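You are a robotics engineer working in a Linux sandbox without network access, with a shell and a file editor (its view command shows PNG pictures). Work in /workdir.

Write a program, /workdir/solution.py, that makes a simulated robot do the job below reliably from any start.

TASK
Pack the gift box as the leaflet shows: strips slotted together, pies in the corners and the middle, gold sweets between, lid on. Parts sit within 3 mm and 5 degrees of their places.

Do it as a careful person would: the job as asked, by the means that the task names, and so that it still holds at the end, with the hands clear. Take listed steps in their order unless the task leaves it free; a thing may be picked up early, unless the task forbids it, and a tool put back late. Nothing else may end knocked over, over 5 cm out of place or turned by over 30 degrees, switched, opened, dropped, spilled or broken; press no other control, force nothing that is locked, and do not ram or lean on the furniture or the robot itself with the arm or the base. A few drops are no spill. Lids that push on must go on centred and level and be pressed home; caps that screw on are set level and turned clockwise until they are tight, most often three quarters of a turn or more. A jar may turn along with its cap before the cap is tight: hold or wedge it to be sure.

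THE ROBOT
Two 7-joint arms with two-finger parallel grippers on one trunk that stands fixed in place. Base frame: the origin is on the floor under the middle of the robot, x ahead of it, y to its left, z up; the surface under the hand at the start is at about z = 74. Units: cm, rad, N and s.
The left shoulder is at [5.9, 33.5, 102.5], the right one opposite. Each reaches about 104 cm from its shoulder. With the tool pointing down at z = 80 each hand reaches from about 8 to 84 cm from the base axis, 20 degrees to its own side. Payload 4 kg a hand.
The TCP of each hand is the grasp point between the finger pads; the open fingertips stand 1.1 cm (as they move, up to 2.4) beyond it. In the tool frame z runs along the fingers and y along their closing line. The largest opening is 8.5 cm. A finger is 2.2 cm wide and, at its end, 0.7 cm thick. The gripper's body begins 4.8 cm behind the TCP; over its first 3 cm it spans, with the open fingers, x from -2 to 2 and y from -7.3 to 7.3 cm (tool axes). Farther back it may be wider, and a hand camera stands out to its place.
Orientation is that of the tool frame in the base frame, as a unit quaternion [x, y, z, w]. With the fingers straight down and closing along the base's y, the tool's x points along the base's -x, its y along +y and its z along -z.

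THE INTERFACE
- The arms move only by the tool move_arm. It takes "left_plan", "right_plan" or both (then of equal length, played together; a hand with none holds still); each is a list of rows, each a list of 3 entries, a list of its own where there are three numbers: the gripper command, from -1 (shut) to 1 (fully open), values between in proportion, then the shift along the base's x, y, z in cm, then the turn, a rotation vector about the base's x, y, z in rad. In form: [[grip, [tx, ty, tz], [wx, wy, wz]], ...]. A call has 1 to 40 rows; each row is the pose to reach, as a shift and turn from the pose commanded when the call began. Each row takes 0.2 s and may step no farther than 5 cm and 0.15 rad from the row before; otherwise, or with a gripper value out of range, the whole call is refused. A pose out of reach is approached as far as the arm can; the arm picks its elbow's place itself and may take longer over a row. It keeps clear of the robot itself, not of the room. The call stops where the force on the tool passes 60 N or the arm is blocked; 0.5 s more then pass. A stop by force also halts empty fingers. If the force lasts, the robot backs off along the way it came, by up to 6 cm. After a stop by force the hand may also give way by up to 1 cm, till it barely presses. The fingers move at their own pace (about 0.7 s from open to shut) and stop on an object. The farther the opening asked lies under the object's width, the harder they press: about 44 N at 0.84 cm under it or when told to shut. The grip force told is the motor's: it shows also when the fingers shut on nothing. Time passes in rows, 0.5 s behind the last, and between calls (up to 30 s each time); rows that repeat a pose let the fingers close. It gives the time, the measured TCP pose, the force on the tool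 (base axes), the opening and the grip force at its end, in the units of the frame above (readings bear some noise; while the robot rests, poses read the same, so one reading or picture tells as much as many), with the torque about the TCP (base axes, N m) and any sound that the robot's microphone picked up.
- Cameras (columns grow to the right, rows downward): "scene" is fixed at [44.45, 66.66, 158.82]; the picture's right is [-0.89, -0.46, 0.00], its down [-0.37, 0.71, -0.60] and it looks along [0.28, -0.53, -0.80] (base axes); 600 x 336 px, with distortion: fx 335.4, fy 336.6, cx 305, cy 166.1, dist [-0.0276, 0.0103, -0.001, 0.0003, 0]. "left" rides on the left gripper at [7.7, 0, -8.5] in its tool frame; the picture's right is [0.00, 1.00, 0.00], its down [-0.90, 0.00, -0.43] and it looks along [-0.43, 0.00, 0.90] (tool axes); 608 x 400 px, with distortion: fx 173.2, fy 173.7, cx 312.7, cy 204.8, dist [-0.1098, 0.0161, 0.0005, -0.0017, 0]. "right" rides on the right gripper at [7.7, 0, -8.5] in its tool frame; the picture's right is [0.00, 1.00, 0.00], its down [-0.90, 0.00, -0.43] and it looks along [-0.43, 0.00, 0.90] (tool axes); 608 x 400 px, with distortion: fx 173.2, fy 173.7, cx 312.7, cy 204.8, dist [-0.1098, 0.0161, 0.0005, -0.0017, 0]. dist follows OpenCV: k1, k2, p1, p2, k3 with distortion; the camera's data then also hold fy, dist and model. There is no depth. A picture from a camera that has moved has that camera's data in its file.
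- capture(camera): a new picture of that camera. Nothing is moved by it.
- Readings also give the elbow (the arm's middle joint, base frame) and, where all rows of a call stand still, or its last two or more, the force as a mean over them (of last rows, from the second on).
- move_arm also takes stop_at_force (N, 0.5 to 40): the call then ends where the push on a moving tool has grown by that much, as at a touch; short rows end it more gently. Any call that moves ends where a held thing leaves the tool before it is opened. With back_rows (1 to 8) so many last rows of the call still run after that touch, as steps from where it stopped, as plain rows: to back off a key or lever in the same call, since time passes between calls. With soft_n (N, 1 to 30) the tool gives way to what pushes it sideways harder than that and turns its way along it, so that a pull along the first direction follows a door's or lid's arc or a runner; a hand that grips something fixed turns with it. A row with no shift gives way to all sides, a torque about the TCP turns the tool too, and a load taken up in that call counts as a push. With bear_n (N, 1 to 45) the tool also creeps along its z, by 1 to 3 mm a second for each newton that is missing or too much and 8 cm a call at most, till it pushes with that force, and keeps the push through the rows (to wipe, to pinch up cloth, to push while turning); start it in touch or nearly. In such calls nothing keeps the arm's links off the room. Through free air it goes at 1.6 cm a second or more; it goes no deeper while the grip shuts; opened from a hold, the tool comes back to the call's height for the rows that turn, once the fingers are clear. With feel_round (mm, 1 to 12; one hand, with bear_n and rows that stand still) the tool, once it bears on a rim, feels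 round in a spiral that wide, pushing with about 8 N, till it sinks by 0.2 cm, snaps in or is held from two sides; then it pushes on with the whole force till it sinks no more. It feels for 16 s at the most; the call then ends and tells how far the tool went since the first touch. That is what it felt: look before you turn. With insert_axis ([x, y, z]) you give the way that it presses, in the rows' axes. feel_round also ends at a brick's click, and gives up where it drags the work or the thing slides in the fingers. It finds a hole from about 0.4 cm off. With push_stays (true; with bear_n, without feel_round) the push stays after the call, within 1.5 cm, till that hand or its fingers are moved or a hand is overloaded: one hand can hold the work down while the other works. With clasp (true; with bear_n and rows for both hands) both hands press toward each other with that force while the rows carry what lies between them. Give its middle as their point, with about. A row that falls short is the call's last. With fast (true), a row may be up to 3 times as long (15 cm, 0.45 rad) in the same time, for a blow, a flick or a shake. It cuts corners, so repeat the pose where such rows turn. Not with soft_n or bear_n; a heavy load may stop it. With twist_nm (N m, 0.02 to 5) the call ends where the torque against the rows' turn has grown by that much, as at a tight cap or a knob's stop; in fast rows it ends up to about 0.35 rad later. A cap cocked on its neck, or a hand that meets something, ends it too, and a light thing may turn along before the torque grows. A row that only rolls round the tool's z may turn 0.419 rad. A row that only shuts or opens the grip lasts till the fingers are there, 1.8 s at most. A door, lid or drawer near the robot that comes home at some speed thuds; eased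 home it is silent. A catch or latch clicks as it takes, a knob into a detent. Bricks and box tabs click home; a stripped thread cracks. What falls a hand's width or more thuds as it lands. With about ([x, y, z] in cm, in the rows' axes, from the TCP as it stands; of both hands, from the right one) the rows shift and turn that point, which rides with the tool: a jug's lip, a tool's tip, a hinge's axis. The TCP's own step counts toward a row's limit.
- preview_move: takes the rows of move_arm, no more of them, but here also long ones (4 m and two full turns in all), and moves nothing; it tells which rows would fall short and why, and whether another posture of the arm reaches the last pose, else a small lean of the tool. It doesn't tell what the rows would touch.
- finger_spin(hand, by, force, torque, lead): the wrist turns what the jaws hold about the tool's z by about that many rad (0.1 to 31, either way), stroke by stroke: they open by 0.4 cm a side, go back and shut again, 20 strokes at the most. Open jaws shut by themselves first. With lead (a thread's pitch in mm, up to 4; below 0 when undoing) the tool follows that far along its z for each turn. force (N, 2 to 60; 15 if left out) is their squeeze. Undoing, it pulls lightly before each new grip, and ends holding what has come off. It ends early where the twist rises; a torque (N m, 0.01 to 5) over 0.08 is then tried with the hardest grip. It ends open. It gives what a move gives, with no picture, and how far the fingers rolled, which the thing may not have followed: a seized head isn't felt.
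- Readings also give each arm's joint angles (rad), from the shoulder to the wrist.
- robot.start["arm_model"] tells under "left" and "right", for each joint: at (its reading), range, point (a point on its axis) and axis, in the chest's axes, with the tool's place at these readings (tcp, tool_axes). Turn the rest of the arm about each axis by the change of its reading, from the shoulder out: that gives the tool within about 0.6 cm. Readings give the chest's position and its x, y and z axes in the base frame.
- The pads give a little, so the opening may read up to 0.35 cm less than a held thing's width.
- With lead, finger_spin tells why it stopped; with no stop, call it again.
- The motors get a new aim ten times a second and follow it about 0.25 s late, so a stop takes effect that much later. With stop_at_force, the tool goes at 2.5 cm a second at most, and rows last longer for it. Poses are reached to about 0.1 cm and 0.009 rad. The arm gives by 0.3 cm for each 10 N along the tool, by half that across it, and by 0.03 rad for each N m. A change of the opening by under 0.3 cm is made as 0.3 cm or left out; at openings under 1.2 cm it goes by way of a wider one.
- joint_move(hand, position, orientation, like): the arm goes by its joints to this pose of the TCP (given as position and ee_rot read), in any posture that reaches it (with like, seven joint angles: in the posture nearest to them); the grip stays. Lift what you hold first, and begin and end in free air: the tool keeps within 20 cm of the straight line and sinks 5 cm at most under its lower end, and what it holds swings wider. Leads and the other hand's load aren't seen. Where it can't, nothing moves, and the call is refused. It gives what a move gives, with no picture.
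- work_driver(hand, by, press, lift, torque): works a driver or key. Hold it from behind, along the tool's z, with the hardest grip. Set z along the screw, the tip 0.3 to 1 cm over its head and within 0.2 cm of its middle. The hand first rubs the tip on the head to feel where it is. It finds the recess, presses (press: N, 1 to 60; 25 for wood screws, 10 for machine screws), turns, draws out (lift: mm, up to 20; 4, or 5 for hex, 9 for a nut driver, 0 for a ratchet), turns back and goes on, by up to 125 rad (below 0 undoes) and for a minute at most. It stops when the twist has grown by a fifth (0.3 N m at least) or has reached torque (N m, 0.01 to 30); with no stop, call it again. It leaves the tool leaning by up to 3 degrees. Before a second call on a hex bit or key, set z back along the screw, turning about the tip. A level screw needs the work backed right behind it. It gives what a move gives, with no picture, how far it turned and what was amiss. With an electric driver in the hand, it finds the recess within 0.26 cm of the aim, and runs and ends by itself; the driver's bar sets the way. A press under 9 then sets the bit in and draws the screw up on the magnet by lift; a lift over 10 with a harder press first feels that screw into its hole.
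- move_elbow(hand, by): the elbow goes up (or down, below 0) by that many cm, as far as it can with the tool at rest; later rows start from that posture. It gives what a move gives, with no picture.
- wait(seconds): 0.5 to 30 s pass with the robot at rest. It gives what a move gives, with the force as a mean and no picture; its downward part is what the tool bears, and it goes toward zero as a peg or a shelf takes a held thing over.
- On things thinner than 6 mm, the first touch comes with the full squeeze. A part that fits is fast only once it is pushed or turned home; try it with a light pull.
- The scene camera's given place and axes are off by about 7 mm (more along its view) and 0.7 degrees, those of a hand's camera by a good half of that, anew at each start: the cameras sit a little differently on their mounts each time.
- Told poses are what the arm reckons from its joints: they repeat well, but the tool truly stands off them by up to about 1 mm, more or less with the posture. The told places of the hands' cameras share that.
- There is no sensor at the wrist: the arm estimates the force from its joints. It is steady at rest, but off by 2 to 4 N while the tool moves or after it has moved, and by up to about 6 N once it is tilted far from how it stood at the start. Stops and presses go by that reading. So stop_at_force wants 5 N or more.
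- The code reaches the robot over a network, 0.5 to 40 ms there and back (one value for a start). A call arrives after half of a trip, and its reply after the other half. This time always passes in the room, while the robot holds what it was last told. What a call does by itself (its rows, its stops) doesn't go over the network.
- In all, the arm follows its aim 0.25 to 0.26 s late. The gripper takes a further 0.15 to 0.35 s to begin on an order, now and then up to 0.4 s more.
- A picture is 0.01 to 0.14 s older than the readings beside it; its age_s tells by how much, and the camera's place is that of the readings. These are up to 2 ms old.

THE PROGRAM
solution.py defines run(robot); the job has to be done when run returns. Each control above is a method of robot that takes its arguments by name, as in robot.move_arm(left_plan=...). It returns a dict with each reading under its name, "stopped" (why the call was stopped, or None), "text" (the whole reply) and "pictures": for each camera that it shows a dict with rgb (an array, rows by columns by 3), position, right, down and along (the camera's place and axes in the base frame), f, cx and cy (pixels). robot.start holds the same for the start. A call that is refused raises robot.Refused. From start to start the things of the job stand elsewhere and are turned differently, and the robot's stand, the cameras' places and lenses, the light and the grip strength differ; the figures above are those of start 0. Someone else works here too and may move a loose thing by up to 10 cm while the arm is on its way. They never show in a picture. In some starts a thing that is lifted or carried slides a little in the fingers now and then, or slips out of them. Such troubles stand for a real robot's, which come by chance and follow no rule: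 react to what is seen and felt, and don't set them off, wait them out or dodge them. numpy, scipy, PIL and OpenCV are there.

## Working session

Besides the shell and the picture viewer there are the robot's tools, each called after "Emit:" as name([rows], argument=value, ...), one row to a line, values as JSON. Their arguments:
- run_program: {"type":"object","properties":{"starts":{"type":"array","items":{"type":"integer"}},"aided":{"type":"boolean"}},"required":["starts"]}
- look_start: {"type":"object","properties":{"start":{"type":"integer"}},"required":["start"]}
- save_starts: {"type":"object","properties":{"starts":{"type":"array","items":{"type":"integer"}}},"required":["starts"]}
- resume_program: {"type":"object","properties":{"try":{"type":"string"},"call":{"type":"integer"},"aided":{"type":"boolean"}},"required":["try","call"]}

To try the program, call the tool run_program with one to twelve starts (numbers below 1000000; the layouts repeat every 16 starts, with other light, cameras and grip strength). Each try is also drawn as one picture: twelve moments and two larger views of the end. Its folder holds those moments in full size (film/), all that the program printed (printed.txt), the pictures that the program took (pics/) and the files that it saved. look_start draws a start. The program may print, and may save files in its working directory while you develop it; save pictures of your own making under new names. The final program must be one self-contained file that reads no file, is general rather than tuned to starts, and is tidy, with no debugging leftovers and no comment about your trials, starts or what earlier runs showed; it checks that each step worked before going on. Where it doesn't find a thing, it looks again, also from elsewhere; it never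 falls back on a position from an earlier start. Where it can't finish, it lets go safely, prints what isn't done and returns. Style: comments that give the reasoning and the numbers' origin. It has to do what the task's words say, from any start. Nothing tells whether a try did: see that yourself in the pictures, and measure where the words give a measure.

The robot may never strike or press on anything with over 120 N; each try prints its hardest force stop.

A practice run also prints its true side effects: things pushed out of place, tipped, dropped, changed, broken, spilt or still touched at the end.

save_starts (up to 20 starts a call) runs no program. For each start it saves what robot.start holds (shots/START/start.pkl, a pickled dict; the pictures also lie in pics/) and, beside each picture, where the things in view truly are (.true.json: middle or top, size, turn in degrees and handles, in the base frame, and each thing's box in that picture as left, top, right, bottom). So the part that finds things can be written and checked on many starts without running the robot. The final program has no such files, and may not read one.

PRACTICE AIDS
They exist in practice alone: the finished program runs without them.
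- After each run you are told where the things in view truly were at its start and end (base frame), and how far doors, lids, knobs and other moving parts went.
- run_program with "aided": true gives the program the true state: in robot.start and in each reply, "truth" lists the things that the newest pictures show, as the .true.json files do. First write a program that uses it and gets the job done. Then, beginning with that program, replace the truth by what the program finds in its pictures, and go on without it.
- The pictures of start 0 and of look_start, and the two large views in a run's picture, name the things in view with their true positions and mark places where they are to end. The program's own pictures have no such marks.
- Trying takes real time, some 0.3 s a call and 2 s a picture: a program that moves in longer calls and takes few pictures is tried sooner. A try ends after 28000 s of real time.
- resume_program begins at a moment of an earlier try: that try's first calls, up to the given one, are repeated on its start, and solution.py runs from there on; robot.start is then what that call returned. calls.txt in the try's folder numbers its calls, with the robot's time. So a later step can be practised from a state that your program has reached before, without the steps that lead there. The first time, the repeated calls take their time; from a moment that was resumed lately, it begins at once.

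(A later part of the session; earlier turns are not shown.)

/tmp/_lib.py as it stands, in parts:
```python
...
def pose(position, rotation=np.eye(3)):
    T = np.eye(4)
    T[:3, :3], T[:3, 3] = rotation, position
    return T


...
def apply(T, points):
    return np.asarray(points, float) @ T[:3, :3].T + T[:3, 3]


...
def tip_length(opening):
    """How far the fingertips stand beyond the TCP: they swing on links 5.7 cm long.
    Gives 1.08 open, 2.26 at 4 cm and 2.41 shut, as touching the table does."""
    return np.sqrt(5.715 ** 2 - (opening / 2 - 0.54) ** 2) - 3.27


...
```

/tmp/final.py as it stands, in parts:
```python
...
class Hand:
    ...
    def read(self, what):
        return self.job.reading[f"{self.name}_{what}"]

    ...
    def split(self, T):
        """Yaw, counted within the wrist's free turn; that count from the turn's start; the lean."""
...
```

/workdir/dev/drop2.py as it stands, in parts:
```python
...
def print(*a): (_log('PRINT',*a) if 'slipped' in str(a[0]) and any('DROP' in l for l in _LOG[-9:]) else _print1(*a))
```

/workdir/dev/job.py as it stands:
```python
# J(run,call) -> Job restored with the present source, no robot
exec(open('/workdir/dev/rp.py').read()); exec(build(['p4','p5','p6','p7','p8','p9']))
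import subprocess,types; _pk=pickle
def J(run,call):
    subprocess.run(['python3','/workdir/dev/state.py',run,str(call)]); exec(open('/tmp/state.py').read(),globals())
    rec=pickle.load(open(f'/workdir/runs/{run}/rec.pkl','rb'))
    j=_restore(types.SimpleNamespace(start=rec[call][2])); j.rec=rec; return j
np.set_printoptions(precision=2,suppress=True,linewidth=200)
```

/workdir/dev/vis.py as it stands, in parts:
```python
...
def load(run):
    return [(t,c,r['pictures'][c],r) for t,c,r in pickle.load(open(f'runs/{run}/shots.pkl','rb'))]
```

Emit:
run_program(starts=[73,74,75,76,77,78,79,80], aided=true)

```text
start 73: the program ran to its end; ended at 923 s after 679 calls; force stops 0; side effects: none; picture: runs/038_start73/film.png
truly, at the start (base frame, cm): wooden gift box middle [59.1, 19.6, 76.1], turned -96.0 degrees; slotted card strip middle [45.5, 41.1, 75.7], turned -67.0 degrees; slotted card strip middle [48.8, 42.5, 75.7], turned -67.0 degrees; slotted card strip middle [52.1, 43.9, 75.7], turned -67.0 degrees; slotted card strip middle [55.4, 45.4, 75.7], turned -67.0 degrees; little pie middle [41.6, -10.9, 76.2], turned -48.0 degrees; foil wrapped sweet middle [56.6, -16.9, 76.1], turned -11.0 degrees; little pie middle [46.4, -16.3, 76.2], turned 26.0 degrees; foil wrapped sweet middle [52.4, -1.3, 76.1], turned 63.0 degrees; little pie middle [51.2, -21.7, 76.2], turned 100.0 degrees; foil wrapped sweet middle [57.2, -6.7, 76.1], turned 137.0 degrees; little pie middle [47.0, -6.1, 76.2], turned 174.0 degrees; foil wrapped sweet middle [61.9, -12.1, 76.1], turned -149.0 degrees; little pie middle [51.8, -11.5, 76.2], turned -112.0 degrees; gift box lid middle [71.5, 45.0, 75.5], turned -96.0 degrees; slate board middle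 [51.8, -11.5, 74.4], turned -48.0 degrees
truly, at the end (base frame, cm): wooden gift box middle [41.8, 15.1, 76.1], turned -96.0 degrees; gift box lid middle [41.7, 15.1, 79.1], turned 84.0 degrees; strip rest middle [50.4, 43.2, 74.7], turned -67.0 degrees; slate board middle [51.8, -11.5, 74.4], turned -48.0 degrees
#92 DROP strip 14 ('[49.1,31.8,75.]', 85)
#193 DROP pie 15 ('[44.7,2.2,75.4]', 0)
#226   pie 0/0 e0.1
#260 a pie: the pie is no longer where it was
#373 DROP sweet 17 ('[47.9,7.9,78.9]', 38)
#414   sweet 38/2 e0.3
#456   sweet 0/0 e0.0
#479 a sweet: it has slipped out of the fingers
#509   sweet 28/39 e0.2
#554   sweet 0/0 e0.0
#646 DROP lid 9 ('[63.5,45.,76.4]', 5)
#679 The box is packed and closed.
calls 679 real 1769

start 74: the program ran to its end; ended at 1566 s after 1258 calls; force stops 0; side effects: none; picture: runs/038_start74/film.png
truly, at the start (base frame, cm): wooden gift box middle [69.6, 2.3, 76.1], turned -106.0 degrees; slotted card strip middle [56.5, 24.3, 75.7], turned -85.0 degrees; slotted card strip middle [60.1, 24.6, 75.7], turned -85.0 degrees; slotted card strip middle [63.7, 24.9, 75.7], turned -85.0 degrees; slotted card strip middle [67.2, 25.2, 75.7], turned -85.0 degrees; little pie middle [51.3, -20.2, 76.2], turned -69.0 degrees; foil wrapped sweet middle [63.2, -31.1, 76.1], turned -32.0 degrees; little pie middle [53.9, -26.9, 76.2], turned 5.0 degrees; foil wrapped sweet middle [64.8, -15.1, 76.1], turned 42.0 degrees; little pie middle [56.4, -33.7, 76.2], turned 79.0 degrees; foil wrapped sweet middle [67.3, -21.8, 76.1], turned 116.0 degrees; little pie middle [58.1, -17.7, 76.2], turned 153.0 degrees; foil wrapped sweet middle [69.9, -28.6, 76.1], turned -170.0 degrees; little pie middle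 [60.6, -24.4, 76.2], turned -133.0 degrees; gift box lid middle [87.8, 39.5, 75.5], turned 101.0 degrees; slate board middle [60.6, -24.4, 74.4], turned -69.0 degrees
truly, at the end (base frame, cm): wooden gift box middle [54.6, 3.4, 76.1], turned -107.0 degrees; gift box lid middle [54.7, 3.4, 79.1], turned -16.0 degrees; slate board middle [60.6, -24.4, 74.4], turned -69.0 degrees; strip rest middle [61.7, 24.8, 74.7], turned -84.0 degrees
#78 DROP strip 7 ('[57.2,17.6,77.9]', 16)
#148 DROP pie 17 ('[60.,1.1,76.3]', 80)
#180   pie 80/79 e0.2
#243 a pie: it has slipped out of the fingers
#271   pie 79/73 e0.2
#334 a pie: it has slipped out of the fingers
#364   pie 79/78 e0.2
#397 a pie: it has slipped out of the fingers
#425   pie 79/78 e0.1
#452 a pie: it has slipped out of the fingers
#480   pie 79/76 e0.2
#531 a pie: it has slipped out of the fingers
#559   pie 82/80 e0.1
#598 a pie: it has slipped out of the fingers
#626   pie 79/78 e0.2
#659 a pie: it has slipped out of the fingers
#688   pie 79/77 e0.2
#727 a pie: it has slipped out of the fingers
#755   pie 79/77 e0.1
#788 a pie: it has slipped out of the fingers
#816   pie 79/80 e0.1
#867   pie 79/78 e0.3
#924   pie 1/0 e0.1
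#1010 a pie: the pie is no longer where it was
#1121 DROP sweet 6 ('[67.2,-24.4,76.1]', 0)
#1155   sweet 0/0 e0.1
#1225 DROP lid 11 ('[77.2,39.4,75.6]', 0)
#1258 The box is packed and closed.
calls 1258 real 3199

start 75: the program ran to its end; ended at 882 s after 660 calls; force stops 0; side effects: none; picture: runs/038_start75/film.png
truly, at the start (base frame, cm): wooden gift box middle [64.8, -3.2, 76.1], turned -71.0 degrees; slotted card strip middle [57.3, 22.2, 75.7], turned -89.0 degrees; slotted card strip middle [60.9, 22.2, 75.7], turned -89.0 degrees; slotted card strip middle [64.5, 22.3, 75.7], turned -89.0 degrees; slotted card strip middle [68.1, 22.4, 75.7], turned -89.0 degrees; little pie middle [63.8, -26.9, 76.2], turned -99.0 degrees; foil wrapped sweet middle [68.6, -42.2, 76.1], turned -62.0 degrees; little pie middle [62.6, -34.0, 76.2], turned -25.0 degrees; foil wrapped sweet middle [78.0, -29.2, 76.1], turned 12.0 degrees; little pie middle [61.5, -41.1, 76.2], turned 49.0 degrees; foil wrapped sweet middle [76.8, -36.3, 76.1], turned 86.0 degrees; little pie middle [70.9, -28.0, 76.2], turned 123.0 degrees; foil wrapped sweet middle [75.7, -43.4, 76.1], turned 160.0 degrees; little pie middle [69.7, -35.1, 76.2], turned -163.0 degrees; gift box lid middle [82.5, 26.1, 75.5], turned -83.0 degrees; slate board middle [69.7, -35.1, 74.4], turned -99.0 degrees
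truly, at the end (base frame, cm): wooden gift box middle [59.1, -2.0, 76.1], turned -71.0 degrees; gift box lid middle [59.0, -2.0, 79.1], turned 109.0 degrees; strip rest middle [62.7, 22.3, 74.7], turned -89.0 degrees; slate board middle [69.7, -35.1, 74.4], turned -99.0 degrees
#68 a strip: it has slipped out of the fingers
#123 DROP strip 14 ('[61.,12.7,77.]', 77)
#248 DROP pie 6 ('[60.8,-29.2,76.2]', 0)
#282   pie 0/0 e0.1
#375 DROP sweet 9 ('[74.4,-21.4,75.3]', 0)
#406   sweet 0/0 e0.1
#475 a sweet: it has slipped out of the fingers
#505   sweet 0/0 e0.1
#550 a sweet: it has slipped out of the fingers
#578   sweet 0/0 e0.1
#625 DROP lid 9 ('[75.2,26.,76.4]', 6)
#660 The box is packed and closed.
calls 660 real 1659

start 76: the program ran to its end; ended at 1378 s after 1112 calls; force stops 0; side effects: none; picture: runs/038_start76/film.png
truly, at the start (base frame, cm): wooden gift box middle [76.6, 13.0, 76.1], turned -87.0 degrees; slotted card strip middle [52.7, 34.2, 75.7], turned -78.0 degrees; slotted card strip middle [56.2, 35.0, 75.7], turned -78.0 degrees; slotted card strip middle [59.7, 35.7, 75.7], turned -78.0 degrees; slotted card strip middle [63.2, 36.5, 75.7], turned -78.0 degrees; little pie middle [56.0, -6.1, 76.2], turned -98.0 degrees; foil wrapped sweet middle [61.1, -21.3, 76.1], turned -61.0 degrees; little pie middle [55.0, -13.2, 76.2], turned -24.0 degrees; foil wrapped sweet middle [70.2, -8.1, 76.1], turned 13.0 degrees; little pie middle [54.0, -20.3, 76.2], turned 50.0 degrees; foil wrapped sweet middle [69.2, -15.2, 76.1], turned 87.0 degrees; little pie middle [63.1, -7.1, 76.2], turned 124.0 degrees; foil wrapped sweet middle [68.2, -22.4, 76.1], turned 161.0 degrees; little pie middle [62.1, -14.2, 76.2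], turned -162.0 degrees; gift box lid middle [82.7, 42.3, 75.5], turned -119.0 degrees; slate board middle [62.1, -14.2, 74.4], turned -98.0 degrees
truly, at the end (base frame, cm): wooden gift box middle [49.4, 11.3, 76.1], turned -86.0 degrees; slotted card strip middle [52.2, 11.5, 75.6], turned -86.0 degrees; slotted card strip middle [46.6, 11.1, 75.6], turned -86.0 degrees; slotted card strip middle [49.5, 8.4, 75.6], turned -176.0 degrees; slotted card strip middle [49.2, 14.1, 75.6], turned -176.0 degrees; little pie middle [55.6, 12.3, 75.9], turned -87.0 degrees; foil wrapped sweet middle [61.1, -21.3, 76.1], turned -61.0 degrees; little pie middle [55.0, -13.2, 76.2], turned -24.0 degrees; foil wrapped sweet middle [70.2, -8.1, 76.1], turned 13.0 degrees; little pie middle [54.0, -20.3, 76.2], turned 50.0 degrees; foil wrapped sweet middle [69.2, -15.2, 76.1], turned 87.0 degrees; little pie middle [63.1, -7.1, 76.2], turned 124.0 degrees; foil wrapped sweet middle [68.2, -22.4, 76.1], turned 161.0 degrees; little pie middle [62.1, -14.2, 76.2], turned -162.0 degrees; gift box lid middle [82.7, 42.3, 75.5], turned -119.0 degrees; strip rest middle [58.0, 35.4, 74.7], turned -77.0 degrees
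#63 DROP strip 7 ('[52.4,28.4,75.1]', 0)
#155 DROP pie 18 ('[54.6,11.8,75.9]', 0)
#187   pie 0/0 e0.1
#246 a pie: the fingers missed the pie
#273   pie 0/0 e0.1
#332 a pie: the fingers missed the pie
#360   pie 0/0 e0.1
#419 a pie: the fingers missed the pie
#446   pie 0/0 e0.1
#505 a pie: the fingers missed the pie
#533   pie 0/0 e0.1
#592 a pie: the fingers missed the pie
#619   pie 0/0 e0.1
#678 a pie: the fingers missed the pie
#705   pie 0/0 e0.1
#764 a pie: the fingers missed the pie
#792   pie 0/0 e0.1
#851 a pie: the fingers missed the pie
#879   pie 0/0 e0.1
#938 a pie: the fingers missed the pie
#965   pie 0/0 e0.1
#1024 a pie: the fingers missed the pie
#1051   pie 0/0 e0.1
#1110 a pie: the fingers missed the pie
#1110 gave up on a pie
#1112 Not in place: lid (1), pies (5), sweets (4)
calls 1112 real 3224

start 77: the program ran to its end; ended at 711 s after 510 calls; force stops 0; side effects: none; picture: runs/038_start77/film.png
truly, at the start (base frame, cm): wooden gift box middle [65.8, 13.5, 76.1], turned -88.0 degrees; slotted card strip middle [55.8, 37.3, 75.7], turned -92.0 degrees; slotted card strip middle [59.4, 37.2, 75.7], turned -92.0 degrees; slotted card strip middle [63.0, 37.0, 75.7], turned -92.0 degrees; slotted card strip middle [66.6, 36.9, 75.7], turned -92.0 degrees; little pie middle [61.8, -6.9, 76.2], turned -94.0 degrees; foil wrapped sweet middle [67.9, -21.8, 76.1], turned -57.0 degrees; little pie middle [61.3, -14.1, 76.2], turned -20.0 degrees; foil wrapped sweet middle [76.1, -7.9, 76.1], turned 17.0 degrees; little pie middle [60.8, -21.3, 76.2], turned 54.0 degrees; foil wrapped sweet middle [75.6, -15.1, 76.1], turned 91.0 degrees; little pie middle [68.9, -7.4, 76.2], turned 128.0 degrees; foil wrapped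 sweet middle [75.1, -22.3, 76.1], turned 165.0 degrees; little pie middle [68.4, -14.6, 76.2], turned -158.0 degrees; gift box lid middle [87.2, 39.4, 75.5], turned -168.0 degrees; slate board middle [68.4, -14.6, 74.4], turned -94.0 degrees
truly, at the end (base frame, cm): wooden gift box middle [50.3, 9.4, 76.1], turned -88.0 degrees; gift box lid middle [50.3, 9.4, 79.1], turned 92.0 degrees; strip rest middle [61.1, 37.1, 74.7], turned -91.0 degrees; slate board middle [68.4, -14.6, 74.4], turned -94.0 degrees
#108 DROP strip 16 ('[59.,25.5,75.8]', 174)
#173 DROP pie 6 ('[64.3,-3.4,76.2]', 0)
#205   pie 0/0 e0.2
#372 DROP sweet 8 ('[63.,-14.7,76.1]', 0)
#406   sweet 0/0 e0.1
#476 DROP lid 14 ('[74.6,39.4,76.4]', 6)
#510 The box is packed and closed.
calls 510 real 1364

start 78: the program ran to its end; ended at 759 s after 553 calls; force stops 0; side effects: none; picture: runs/038_start78/film.png
truly, at the start (base frame, cm): 
truly, at the end (base frame, cm): wooden gift box middle [56.4, 2.7, 76.1], turned -89.0 degrees; gift box lid middle [56.4, 2.7, 79.1], turned -179.0 degrees; strip rest middle [67.1, 31.8, 74.7], turned -58.0 degrees; slate board middle [68.4, -20.2, 74.4], turned -77.0 degrees
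#92 DROP strip 8 ('[65.8,25.,76.5]', 180)
#107 a strip: it has slipped out of the fingers
#184 DROP pie 2 ('[65.9,-11.8,76.2]', 0)
#216   pie 0/0 e0.1
#354 DROP sweet 12 ('[68.1,-7.6,75.8]', 27)
#386   sweet 27/53 e0.3
#428   sweet 0/0 e0.1
#520 DROP lid 8 ('[84.5,32.3,75.6]', 0)
#553 The box is packed and closed.
calls 553 real 1440

start 79: the program ran to its end; ended at 261 s after 182 calls; force stops 0; side effects: none; picture: runs/038_start79/film.png
truly, at the start (base frame, cm): 
truly, at the end (base frame, cm): 
#108 DROP strip 5 ('[58.3,35.,76.5]', 174)
#149 DROP pie 3 None
: self.fill(cell), 12)
    ~~~~~~~~~~~~^^^^^^^^^^^^^^^^^^^^^^^^^^^^^^^^^^^^^^^^^^^^^^^
  File "solution.py", line 1848, in attempt
    return step()
  File "solution.py", line 1702, in <lambda>
    self.attempt("a " + cell.kind, lambda: self.fill(cell), 12)
                                           ~~~~~~~~~^^^^^^
  File "solution.py", line 1691, in fill
    self.mend_treats()
    ~~~~~~~~~~~~~~~~^^
  File "solution.py", line 1937, in g
    _log('>>',name,'#%d'%_R.n); return f(self,*a,**k)
                                       ~^^^^^^^^^^^^^
  File "solution.py", line 1669, in mend_treats
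    found = len(self.standing()) < len(self.cells) and self.seek_fallen_treat()
                                                       ~~~~~~~~~~~~~~~~~~~~~~^^
  File "solution.py", line 1998, in _sf
    t=min(ts,key=lambda t:np.linalg.norm(t['centre']-c))
ValueError: min() iterable argument is empty

calls 182 real 517

start 80: the program ran to its end; ended at 873 s after 617 calls; force stops 0; side effects: none; picture: runs/038_start80/film.png
truly, at the start (base frame, cm): 
truly, at the end (base frame, cm): wooden gift box middle [48.8, 12.0, 76.1], turned -89.0 degrees; gift box lid middle [48.8, 12.0, 79.1], turned -179.0 degrees; strip rest middle [65.4, 37.2, 74.7], turned -114.0 degrees; slate board middle [70.0, -12.3, 74.4], turned -88.0 degrees
#78 DROP strip 14 ('[54.6,24.8,78.]', 21)
#195 DROP pie 8 ('[52.4,-4.3,75.3]', 167)
#229   pie 167/173 e0.2
#274   pie 80/79 e0.2
#324   pie 0/0 e0.1
#462 DROP sweet 9 ('[64.8,-13.3,76.1]', 0)
#496   sweet 0/0 e0.1
#563 the lid: the lid is no longer where it was
#584 DROP lid 11 ('[84.5,30.4,75.6]', 0)
#617 The box is packed and closed.
calls 617 real 1661
```

```bash
cd /workdir && cat > dev/fg.py <<'E'
exec(open('/workdir/dev/job.py').read()); import re
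for run in sys.argv[1:]:
    rec=pickle.load(open(run+'/rec.pkl','rb')); log=open(run+'/log.txt').read().split('\n')
    for i,l in enumerate(log):
        if l.startswith('>> pick_fallen_treat'):
            k0=int(l.split('#')[1]); up=[k for k in range(k0+3,min(k0+75,len(rec))) if 'right_plan' in rec[k][1] and np.allclose(rec[k][1]['right_plan'][-1][1],[0,0,4],atol=.02)]
            if not up: continue
            k=up[0]; o=rec[k-1][2]; T=pose(o['right_position'],Rotation.from_quat(o['right_ee_rot']).as_matrix()); tip=apply(T,Z*tip_length(o['right_grip_width']))
            ts=[t for t in rec[k0][2]['truth']+rec[k0-2][2]['truth'] if 'pie' in t['name'] or 'sweet' in t['name']]; t=min(ts,key=lambda t:np.linalg.norm(t['centre']-tip))
            nxt=[x for x in log[i+1:] if x.startswith(('>> take_stock','PRINT'))][0]
            print(run[-2:],k0,t['name'][-5:],'tilt',t['tilt'],'z',t['centre'][2],'tip-c',((tip-t['centre'])@T[:3,:3]).round(1),'tipz %.2f'%tip[2],'lean %.0f'%np.degrees(np.arccos(-T[2,2])),'w %.2f g %.1f'%(o['right_grip_width'],o['right_grasp_force']),'n',(k-k0-5)//6,'-> %.1f'%rec[k][2]['right_grasp_force'],'ok' if 'take' in nxt else '')
E
python3 dev/fg.py runs/038_start7[348] runs/038_start80 runs/037_start65; for f in runs/03[68]*/log.txt; do grep -B9 -E 'PRINT (a strip|a sweet|the lid|a pie): it has slipped' $f | awk -v f=${f:14:2} '/DROP/{d=1} /left the tool/{l=$0} /slipped/{ if(!d&&l!="") print f, l; d=0; l=""}' | sed 's/ F \[.*stopped in row/ @/; s/(.*//' | cut -c1-100; done
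```

```text
73 414 sweet tilt 38 z 78.9 tip-c [ 0.1 -0.2  0.6] tipz 78.31 lean 0 w 3.53 g 6.7 n 0 -> 6.2 ok
73 509 sweet tilt 28 z 75.8 tip-c [-0.   0.   1.1] tipz 74.78 lean 15 w 3.46 g 6.3 n 0 -> 5.8 ok
74 180 e pie tilt 80 z 76.3 tip-c [-0.1  0.3 -0.4] tipz 76.75 lean 0 w 2.44 g 1.0 n 9 -> 0.0 
74 271 e pie tilt 79 z 76.3 tip-c [ 0.3  0.3 -0.4] tipz 76.70 lean 0 w 2.56 g 1.5 n 9 -> 0.2 
74 364 e pie tilt 79 z 76.3 tip-c [-0.1  0.4 -0.5] tipz 76.76 lean 0 w 3.04 g 1.9 n 4 -> 0.0 
74 425 e pie tilt 79 z 76.3 tip-c [ 0.3  0.3 -0.4] tipz 76.72 lean 0 w 3.12 g 0.0 n 3 -> 0.0 
74 480 e pie tilt 79 z 76.3 tip-c [-0.1  0.2 -0.5] tipz 76.75 lean 0 w 2.37 g 1.3 n 7 -> 0.1 
74 559 e pie tilt 82 z 76.4 tip-c [-0.3  0.3 -0.4] tipz 76.75 lean 0 w 2.96 g 1.4 n 5 -> 0.0 
74 626 e pie tilt 79 z 76.3 tip-c [ 0.3  0.4 -0.4] tipz 76.74 lean 0 w 3.00 g 1.9 n 4 -> 0.1 
74 688 e pie tilt 79 z 76.3 tip-c [ 0.3  0.4 -0.5] tipz 76.80 lean 0 w 2.96 g 1.7 n 5 -> 0.1 
74 755 e pie tilt 79 z 76.3 tip-c [-0.4  0.3 -0.4] tipz 76.72 lean 0 w 3.20 g 0.9 n 4 -> 0.0 
74 816 e pie tilt 79 z 76.3 tip-c [ 0.1  0.2 -0.4] tipz 76.74 lean 0 w 2.27 g 1.7 n 2 -> 1.2 ok
74 867 e pie tilt 79 z 76.6 tip-c [-0.3 -0.1  0.6] tipz 75.98 lean 15 w 3.48 g 1.9 n 3 -> 1.2 ok
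78 386 sweet tilt 27 z 75.8 tip-c [0.1 0.2 0.7] tipz 75.10 lean 15 w 3.48 g 5.3 n 0 -> 6.0 ok
80 229 e pie tilt 167 z 75.3 tip-c [-0.1 -0.1  1.2] tipz 74.08 lean 0 w 3.63 g 1.4 n 1 -> 1.2 ok
80 274 e pie tilt 80 z 75.8 tip-c [0.3 0.  0.4] tipz 75.33 lean 30 w 3.60 g 0.5 n 2 -> 1.3 ok
65 24 e pie tilt 122 z 76.5 tip-c [ 0.3  0.2 -0.3] tipz 76.77 lean 0 w 3.67 g 1.5 n 2 -> 1.6 
65 75 e pie tilt 80 z 76.3 tip-c [ 1.7  0.1 -0.8] tipz 77.86 lean 30 w 2.47 g 1.3 n 7 -> 0.1 
65 153 e pie tilt 80 z 76.3 tip-c [-0.8  0.2 -0.3] tipz 76.96 lean 30 w 2.76 g 2.5 n 1 -> 2.8 ok
65 198 e pie tilt 80 z 75.9 tip-c [0.6 0.  0.4] tipz 75.35 lean 15 w 3.65 g 1.3 n 1 -> 0.1 
65    #206 t278 r 5 [0.,0.,4.] -> [63.89,-3.86,81.11] w3.60/3.55 g0.0 @ 3 
65    #436 t565 r 5 [0.,0.,4.] -> [65.48,-3.45,81.1] w3.07/3.00 g0.1 @ 3 
66    #70 t108 l 3 [0.,0.,3.1] -> [52.46,29.7,79.86] w0.00/0.00 g35.8 @ 1 
67    #84 t128 l 14 [-4.38,-31.6,-0.] -> [58.4,19.23,82.62] w0.00/0.00 g28.4 @ 6 
67    #115 t171 l 14 [-8.19,-26.28,-0.01] -> [62.27,27.25,82.62] w0.00/0.00 g26.5 @ 4 
70    #74 t128 l 10 [-8.88,-23.73,-0.01] -> [48.82,22.13,82.53] w0.00/0.00 g25.8 @ 6 
70    #317 t459 r 3 [0.,0.,4.37] -> [60.48,-18.14,82.54] w3.68/3.64 g0.1 @ 3 
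71    #60 t113 l 12 [-8.39,-30.43,-0.02] -> [59.31,1.52,82.59] w0.00/0.00 g28.3 @ 12 
71    #549 t755 l 5 [0.,0.,6.03] -> [102.05,24.66,83.91] w0.00/0.00 g28.1 @ 5 
73    #475 t656 r 10 [-10.63,23.3,0.04] -> [47.62,9.19,81.62] w3.28/3.18 g0.1 @ 6 
74    #239 t339 r 5 [0.,0.,4.] -> [59.69,1.,81.34] w2.48/2.41 g0.0 @ 3 
74    #330 t437 r 5 [0.,0.,4.] -> [59.77,0.83,81.2] w2.55/2.48 g0.2 @ 3 
74    #393 t506 r 5 [0.,0.,4.] -> [59.15,0.75,81.47] w2.99/2.92 g0.0 @ 3 
74    #527 t656 r 5 [0.,0.,4.] -> [59.31,0.74,81.31] w2.35/2.27 g0.1 @ 3 
74    #655 t798 r 5 [0.,0.,4.] -> [59.52,0.41,81.47] w2.96/2.89 g0.1 @ 3 
74    #723 t876 r 5 [0.,0.,4.] -> [59.68,0.5,81.63] w2.90/2.83 g0.1 @ 3 
75    #68 t101 l 3 [0.,0.,3.06] -> [60.98,22.26,82.48] w0.00/0.00 g20.0 @ 3 
75    #471 t644 r 13 [-7.76,34.85,0.] -> [65.35,-27.46,81.61] w3.20/3.17 g0.0 @ 6 
75    #546 t735 r 17 [-21.91,39.57,0.] -> [67.69,-28.89,81.74] w3.20/3.23 g0.1 @ 7 
78    #107 t171 l 5 [0.,0.,6.] -> [65.85,24.97,84.98] w0.00/0.00 g26.0 @ 5 
```

```bash
cd /workdir && wc -l src/*.py && cat src/p7*.py
```

```text
   35 src/p0_head.py
  145 src/p1_geom.py
  159 src/p2_fit.py
  323 src/p3_find.py
  218 src/p4_hand.py
  326 src/p5_job.py
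  229 src/p6_strips.py
  272 src/p7_treats.py
  125 src/p8_lid.py
   64 src/p9_whole.py
 1896 total
    # -- Pies and sweets

    def choose_treat(self, kind):
        """The treat of that kind that is nearest to the box, so that it passes over few others."""
        near = min((T for k, T in self.treats if k == kind), key=lambda T: gap(T, self.box), default=self.slate)

        def find(picture, half):
            found = self.loose_treats(picture, near[:3, 3], half - 5)
            if any(k == kind for k, _ in found):
                self.treats = found + [(k, T) for k, T in self.treats if out_of_view(T, picture, near, half - 5)
                                       and all(gap(T, S) > 3 for _, S in found)]
                return [T for k, T in found if k == kind]

        return min(self.seek("a " + kind, self.right, near[:3, 3], find), key=lambda T: gap(T, near))

    def treat_grips(self, treat, cell):
        """(cost, tool pose, place in the box) of ways to take a treat that also suit its cell."""
        hand, (tips, width, _) = self.right, TREAT_GRIP[cell.kind]
        others, skin = [T for _, T in self.treats if T is not treat], hand_skin(hand.asked)
        blocks = [b for b in self.all_blocks() if sunk([treat[:3, 3]], [b], 7) > 0.2]
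        fingers = list(itertools.product((-0.7, 0.7), (-3.1, 3.1), (0.7, 2.2)))
        for pitch, offset in itertools.product(np.arange(-27, 28, 3) * DEG, cell.places):
            height = max(tips, 0.15 + 1.1 * abs(np.sin(pitch)))
            back = pose([-offset, 0, -tip_length(width)])
            over = [(raised(self.box @ place @ tool_pose(height * Z, 0, pitch) @ back, OVER), place) for place in cell.places[offset]]
            end, place = min(over, key=lambda o: hand.awkwardness(o[0]))
            cost, end_twist = hand.awkwardness(end) + 2 * abs(pitch), hand.split(end)[1]
            for twist in np.arange(10, 290, 10) * DEG:
                T = hand.twisted(treat[:3, 3] + height * Z, twist, pitch) @ back
                room = min((np.linalg.norm(apply(T, fingers)[:, :2] - S[:2, 3], axis=1).min() for S in others), default=9)
                short = max(0, sunk(apply(T, skin), blocks, 0.3))
                yield cost + hand.awkwardness(raised(T, 3.5), end_twist) + 3 * max(0, 3 - room) + 5 * short, T, place

    def pick_treat(self, cell):
        hand, kind = self.right, cell.kind
        treat = self.choose_treat(kind)
        hand.asked = 4.9
        _, grip, cell.place = min(self.treat_grips(treat, cell), key=lambda o: o[0] + self.failures(o[1]))
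        self.tried.append(grip)
        treat = flat(*treat[:3, 3], hand.split(grip)[0])
        grip = inverse(treat) @ grip
        hand.travel(raised(treat @ grip, 3), self.table + 8)
        fit = Fit(TREAT_OUTLINE[kind], treat, [self.look(hand)], SLIDING, 0.7)
        if not trusted([fit], 20, 0.58):
            raise Trouble(f"the {kind} is no longer where it was")
        hand.settle(raised(fit.T @ grip, 2.6))
        if hand.lower((fit.T @ grip)[2, 3], force=5, step=0.4) > 0.3:
            raise Trouble(f"the fingers met something beside the {kind}")
        self.treats = [(k, T) for k, T in self.treats if gap(T, treat) > 2]
        self.pinch(kind, TREAT_GRIP[kind][1], (0, 0.05, 0.1))
        hand.take(fit.T)
        hand.held[1, 3] = 0  # the pads have centred it
        self.tried = []

    def pinch(self, kind, width, further, least=0.3):
        """Close on a treat with about the 7 N from which soft food keeps a dent, and by each of
        further in turn until at least that force is felt. A pie is first just touched; it then
        gives way and feels far less, and a newton holds it."""
        hand = self.right
        for more in further:
            for under in ((0.05, 0.25) if kind == "pie" else (max(7 / self.firmness, 0.17),)):
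                hand.grip(width - under - more)
            forces = []
            for _ in range(3):  # the fingers may still be on their way at first
                hand.wait()
                forces.append(hand.read("grasp_force"))
            if np.mean(forces) > least:
                return
            hand.release(width - more + 0.4)  # the jaws make no steps under 0.3 cm
        raise Trouble(f"the fingers missed the {kind}")

    def place_treat(self, cell):
        hand, place = self.right, cell.place
        release = TREAT_GRIP[cell.kind][2]
        self.bring_over(hand, place, [-2, -2, 0], [2, 2, 2.7])
        seat = self.box @ place @ inverse(hand.held)
        # The fingers stop short of walls and strips, and the treat falls the rest: 2 cm at most.
        goal = raised(seat, max(0.05, 0.1 + sunk(apply(seat, hand_skin(release)), self.box_blocks(), 0.1)))
        hand.settle(raised(seat, OVER))
        if hand.lower(goal[2, 3] + 0.5, force=5, step=0.4) > 0.2:
            raise Trouble(f"the {cell.kind} met something over its cell")
        hand.move(goal)
        hand.release(release)
        cell.filled = True
        hand.move(raised(hand.aim, 4), 1.5)

    def treat_in(self, cell, picture):
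        """The fit of the treat that stands in a cell, if it is of the right kind."""
        fit = Fit(TREAT_OUTLINE[cell.kind], self.box @ pose(cell.middle), [picture], SLIDING, 0.9, self.box_blocks())
        if treat_kind(picture, fit.T[:3, 3], self.yellow[picture.camera]) == cell.kind:
            return trusted([fit], 15, 0.5)

    def centre_treat(self, cell):
        """Look from straight above, and slide the treat to its cell's middle with a fingertip on its top."""
        hand = self.right
        for _ in range(5):
            point = apply(self.box, cell.middle)
            view = tool_pose([*point[:2], self.table + 9], hand.split(hand.tool)[0]) @ pose(-5 * X)
            hand.asked = 8.5
            hand.travel(hand.drawn_in(view), self.table + 8)
            picture = self.look(hand)
            if not self.see_box(hand, picture):
                continue
            fit = self.treat_in(cell, picture)
            if not fit:
                self.lost_at, cell.filled = pose(point), False
                raise Trouble(f"the {cell.kind} does not stand in its cell")
            shift = apply(self.box, cell.middle) - fit.T[:3, 3]
            if np.linalg.norm(shift) < 0.15:  # 3 mm are allowed, and the fit is good to half a millimetre
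                cell.centred = True
                return
            # Pressing 0.15 cm deep takes under 4 N; the first 0.15 cm of the slide only bend the arm.
            touch = tool_pose(Z * (TREAT_HEIGHT[cell.kind] + tip_length(0) - 0.15), 0)
            touch = self.best_turn(hand, fit.T, inverse(touch), 4) @ touch
            hand.asked = 0
            hand.move(raised(touch, 2.5))
            hand.settle(raised(touch, 0.8))
            hand.move(touch, 0.3)
            hand.move(pose(shift + 0.15 * unit(shift)) @ touch, 0.1)
            hand.move(raised(hand.aim, 2.5), 1)
        raise Trouble(f"the {cell.kind} does not come to the middle of its cell")

    def take_stock(self):
        """Look into the box to check that the cells still hold their treats."""
        picture = self.look_at(self.right, self.box[:3, 3], 11, 70 * DEG)
        if not self.see_box(self.right, picture):
            raise Trouble("the box has been moved")
        for cell in self.cells:
            fit = cell.filled and self.treat_in(cell, picture)
            cell.filled = bool(fit)
            cell.centred = cell.centred and cell.filled and np.hypot(*fit.step[:2]) < 0.27

    # -- Fallen pies and sweets

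    def standing(self):
        """(kind, pose) of all treats that are known to stand upright."""
        return self.treats + [(c.kind, self.box @ pose(c.middle)) for c in self.cells if c.filled]

    def look_round(self, point):
        """Pictures from above and from four sides, by up to 45 degrees aslant."""
        hand, pictures = self.right, [self.look_at(self.right, point, 11)]
        for twist, side in ((45, 1), (45, -1), (135, -1), (135, 1)):
            above = hand.twisted(np.array([*point[:2], self.table + CARRY]), twist * DEG)
            views = [above @ pose([-6, side * y, 0]) for y in (17, 13, 9, 5)]
            for view in [T for T in views if hand.awkwardness(T) < 0.5][:1]:
                hand.travel(view, self.table + CARRY)
                pictures.append(self.look(hand))
        return pictures

    def seek_fallen_treat(self):
        """(kind, pose) of a treat that is not among the known ones, or None."""
        hand, near, yellow = self.right, self.lost_at[:3, 3], self.yellow["right"]
        known = treat_blocks(self.standing()) + [(self.lid, np.array([BOX_HALF + 0.5, BOX_HALF + 0.5, LID_TOP]))]
        known += [(raised(T, half[2]), half * [1, 1, 0] + 0.15) for T, half in self.box_blocks()[:4]]  # the pale rim
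        pictures = [self.look_at(hand, point + side * Y, 18)
                    for point in (self.slate[:3, 3], near, self.box[:3, 3]) for side in (-5, 5)]
        for spot in find_strays(pictures, (self.slate + self.box)[:3, 3] / 2, 39, self.table, yellow, known, self.ground.on_table):
            found = fit_fallen_treat(self.look_round(spot), spot, yellow, self.standing(), self.box_blocks(), self.floor_under)
            if found:
                return found

    def pick_fallen_treat(self, kind, treat):
        """Take a treat at its widest, from as near to its top side as there is room for."""
        hand, blocks = self.right, self.all_blocks() + treat_blocks(self.standing())
        body = apply(treat, turned(TREAT_SHAPE[kind] + PIE_CUP * (kind == "pie"), 48))
        waist = apply(treat, max(TREAT_SHAPE[kind])[1] * Z)
        options = []
        for yaw, play in itertools.product(heading(treat[:3, 2]) + np.arange(0, 360, 15) * DEG, (1.2, 0.5)):
            across = along(yaw + np.pi / 2)
            spread = (body - waist) @ across
            full, middle = np.ptp(spread), waist + across * (spread.max() + spread.min()) / 2
            # The fingers need room all the way in, or they would clamp a strip along with the treat.
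            skin = np.vstack([hand_skin(full + play), hand_skin(full - 0.4)])
            for pitch in np.arange(-45, 31, 15) * DEG:
                T = tool_pose(middle, yaw, pitch) @ pose(Z * (0.8 - tip_length(full)))
                T = raised(T, max(0, 0.05 + sunk(apply(T, skin), blocks, 0.1)))
                x, y, z = apply(inverse(T), body).T
                y = np.r_[0, y[(np.abs(x) < 1) & (z < tip_length(full))]]  # what the pads can reach of it
                options.append((self.lean_cost(T) + np.arccos(np.clip(-T[:3, 2] @ treat[:3, 2], -1, 1)) + 0.3 / play
                                + (apply(T, tip_length(full) * Z) - waist)[2] + 5 * (full - np.ptp(y))
                                + 2 * abs(across @ treat[:3, 2]) + self.failures(T), T, np.ptp(y), full + play))
        _, grip, width, hand.asked = min(options, key=lambda o: o[0])
        self.tried.append(grip)
        hand.travel(raised(grip, 3.5), self.table + CARRY + 1)
        hand.settle(raised(grip, 3))
        if hand.lower(grip[2, 3], force=5) > 0.1:
            hand.move(raised(hand.tool, 0.1))
        self.pinch(kind, width + 0.1, np.arange(0, 0.9, 0.1), 1.0)
        hand.take(treat)
        hand.move(raised(hand.aim, 4), 1)
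        hand.check_load()

    def lean_cost(self, T):
        """As awkwardness, for poses that lean far: the wrist cannot point the fingers back at the shoulder."""
        hand = self.right
        return hand.awkwardness(raised(T, 5)) + 10 * max(0, -T[:3, 2] @ along(hand.azimuth(T[:3, 3])) - 0.3)

    def stand_up(self):
        """Set the held treat down on a free spot, as upright as a lean of the hand can make it.
        Within 45 degrees it drops onto its foot; if not, the next round finishes the turn."""
        hand, blocks = self.right, self.all_blocks() + treat_blocks(self.standing())
        middle, skin = apply(hand.held, 1.3 * Z), hand_skin(hand.opening + 1.2)
        spots = [self.slate @ pose([x, y, 0]) for x, y in itertools.product((-6.5, 0, 6.5), repeat=2)]
        spots += [flat(x, y, self.table) for x, y in itertools.product((42, 50), range(-30, 11, 10))
                  if not self.taken()[self.ground.covered(flat(x, y, 0), 7)].any()]
        options = []
        for spot in spots:
            crowd = sum(max(0, 7.5 - gap(spot, T)) for _, T in self.treats)
            for twist, pitch in itertools.product(np.arange(15, 290, 30) * DEG, np.arange(-55, 26, 10) * DEG):
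                T = hand.twisted(spot[:3, 3] + 2 * Z, twist, pitch) @ pose(-middle)
                tilt = np.arccos(np.clip((T @ hand.held)[2, 2], -1, 1))
                T = raised(T, min(0.1, tilt - 0.5))  # upright, its middle is 1.3 cm high; on an edge, 2 cm
                short = max(0, 0.3 + sunk(apply(T, skin), blocks, 0.3))
                way = 0.02 * gap(T, hand.aim) + 0.4 * abs(twist - hand.split(hand.aim)[1])  # such a grip may not last
                options.append((self.lean_cost(T) + crowd + way + 3 * tilt + 2 * short, raised(T, short)))
        goal = min(options, key=lambda o: o[0])[1]
        hand.travel(raised(goal, 3), self.table + CARRY + 1, 3)
        hand.lower(goal[2, 3], force=5)
        hand.check_load()
        hand.release(hand.opening + 1.2)
        self.lost_at = hand.tool @ hand.held
        hand.move(raised(hand.aim, 5), 1.5)

    def mend_treats(self):
        """Until all treats are known to stand upright, and in the box only in cells of their kind."""
        for _ in range(6):
            if self.right.holding:
                self.stand_up()
            self.take_stock()
            picture = self.look_at(self.right, self.slate[:3, 3], 18)
            seen = self.loose_treats(picture, self.slate[:3, 3], 22)
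            self.treats = [(kind, T) for kind, T in self.treats
                           if any(gap(T, S) < 0.5 for _, S in seen) or out_of_view(T, picture, self.slate, 18)]
            found = len(self.standing()) < len(self.cells) and self.seek_fallen_treat()
            if not found:
                self.lost_at, self.tried = None, []
                return
            kind, self.lost_at = found
            standing = self.lost_at[2, 3] == self.floor_under(self.lost_at)
            cell = min(self.cells, key=lambda c: gap(self.box @ pose(c.middle), self.lost_at))
            if standing and not within(self.lost_at, self.box, BOX_HALF):
                self.treats.append(found)
            elif standing and cell.kind == kind:
                cell.filled = True
                self.centre_treat(cell)
            else:
                self.pick_fallen_treat(*found)
        raise Trouble("a fallen treat does not come to stand upright")

    # -- Filling the cells

    def fill(self, cell):
        hand = self.right
        self.park(self.left)
        if self.lost_at is not None:
            self.mend_treats()
        if not cell.filled:
            if not hand.holding:
                self.pick_treat(cell)
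            self.place_treat(cell)
        self.centre_treat(cell)

    def pack_treats(self):
        for _ in range(3):
            for cell in self.cells:
                if not cell.centred:
                    self.attempt("a " + cell.kind, lambda: self.fill(cell), 12)
            self.attempt("the last look into the box", self.take_stock)
            if all(cell.centred for cell in self.cells):
                return
        raise Trouble("the treats do not stay in their places")
```

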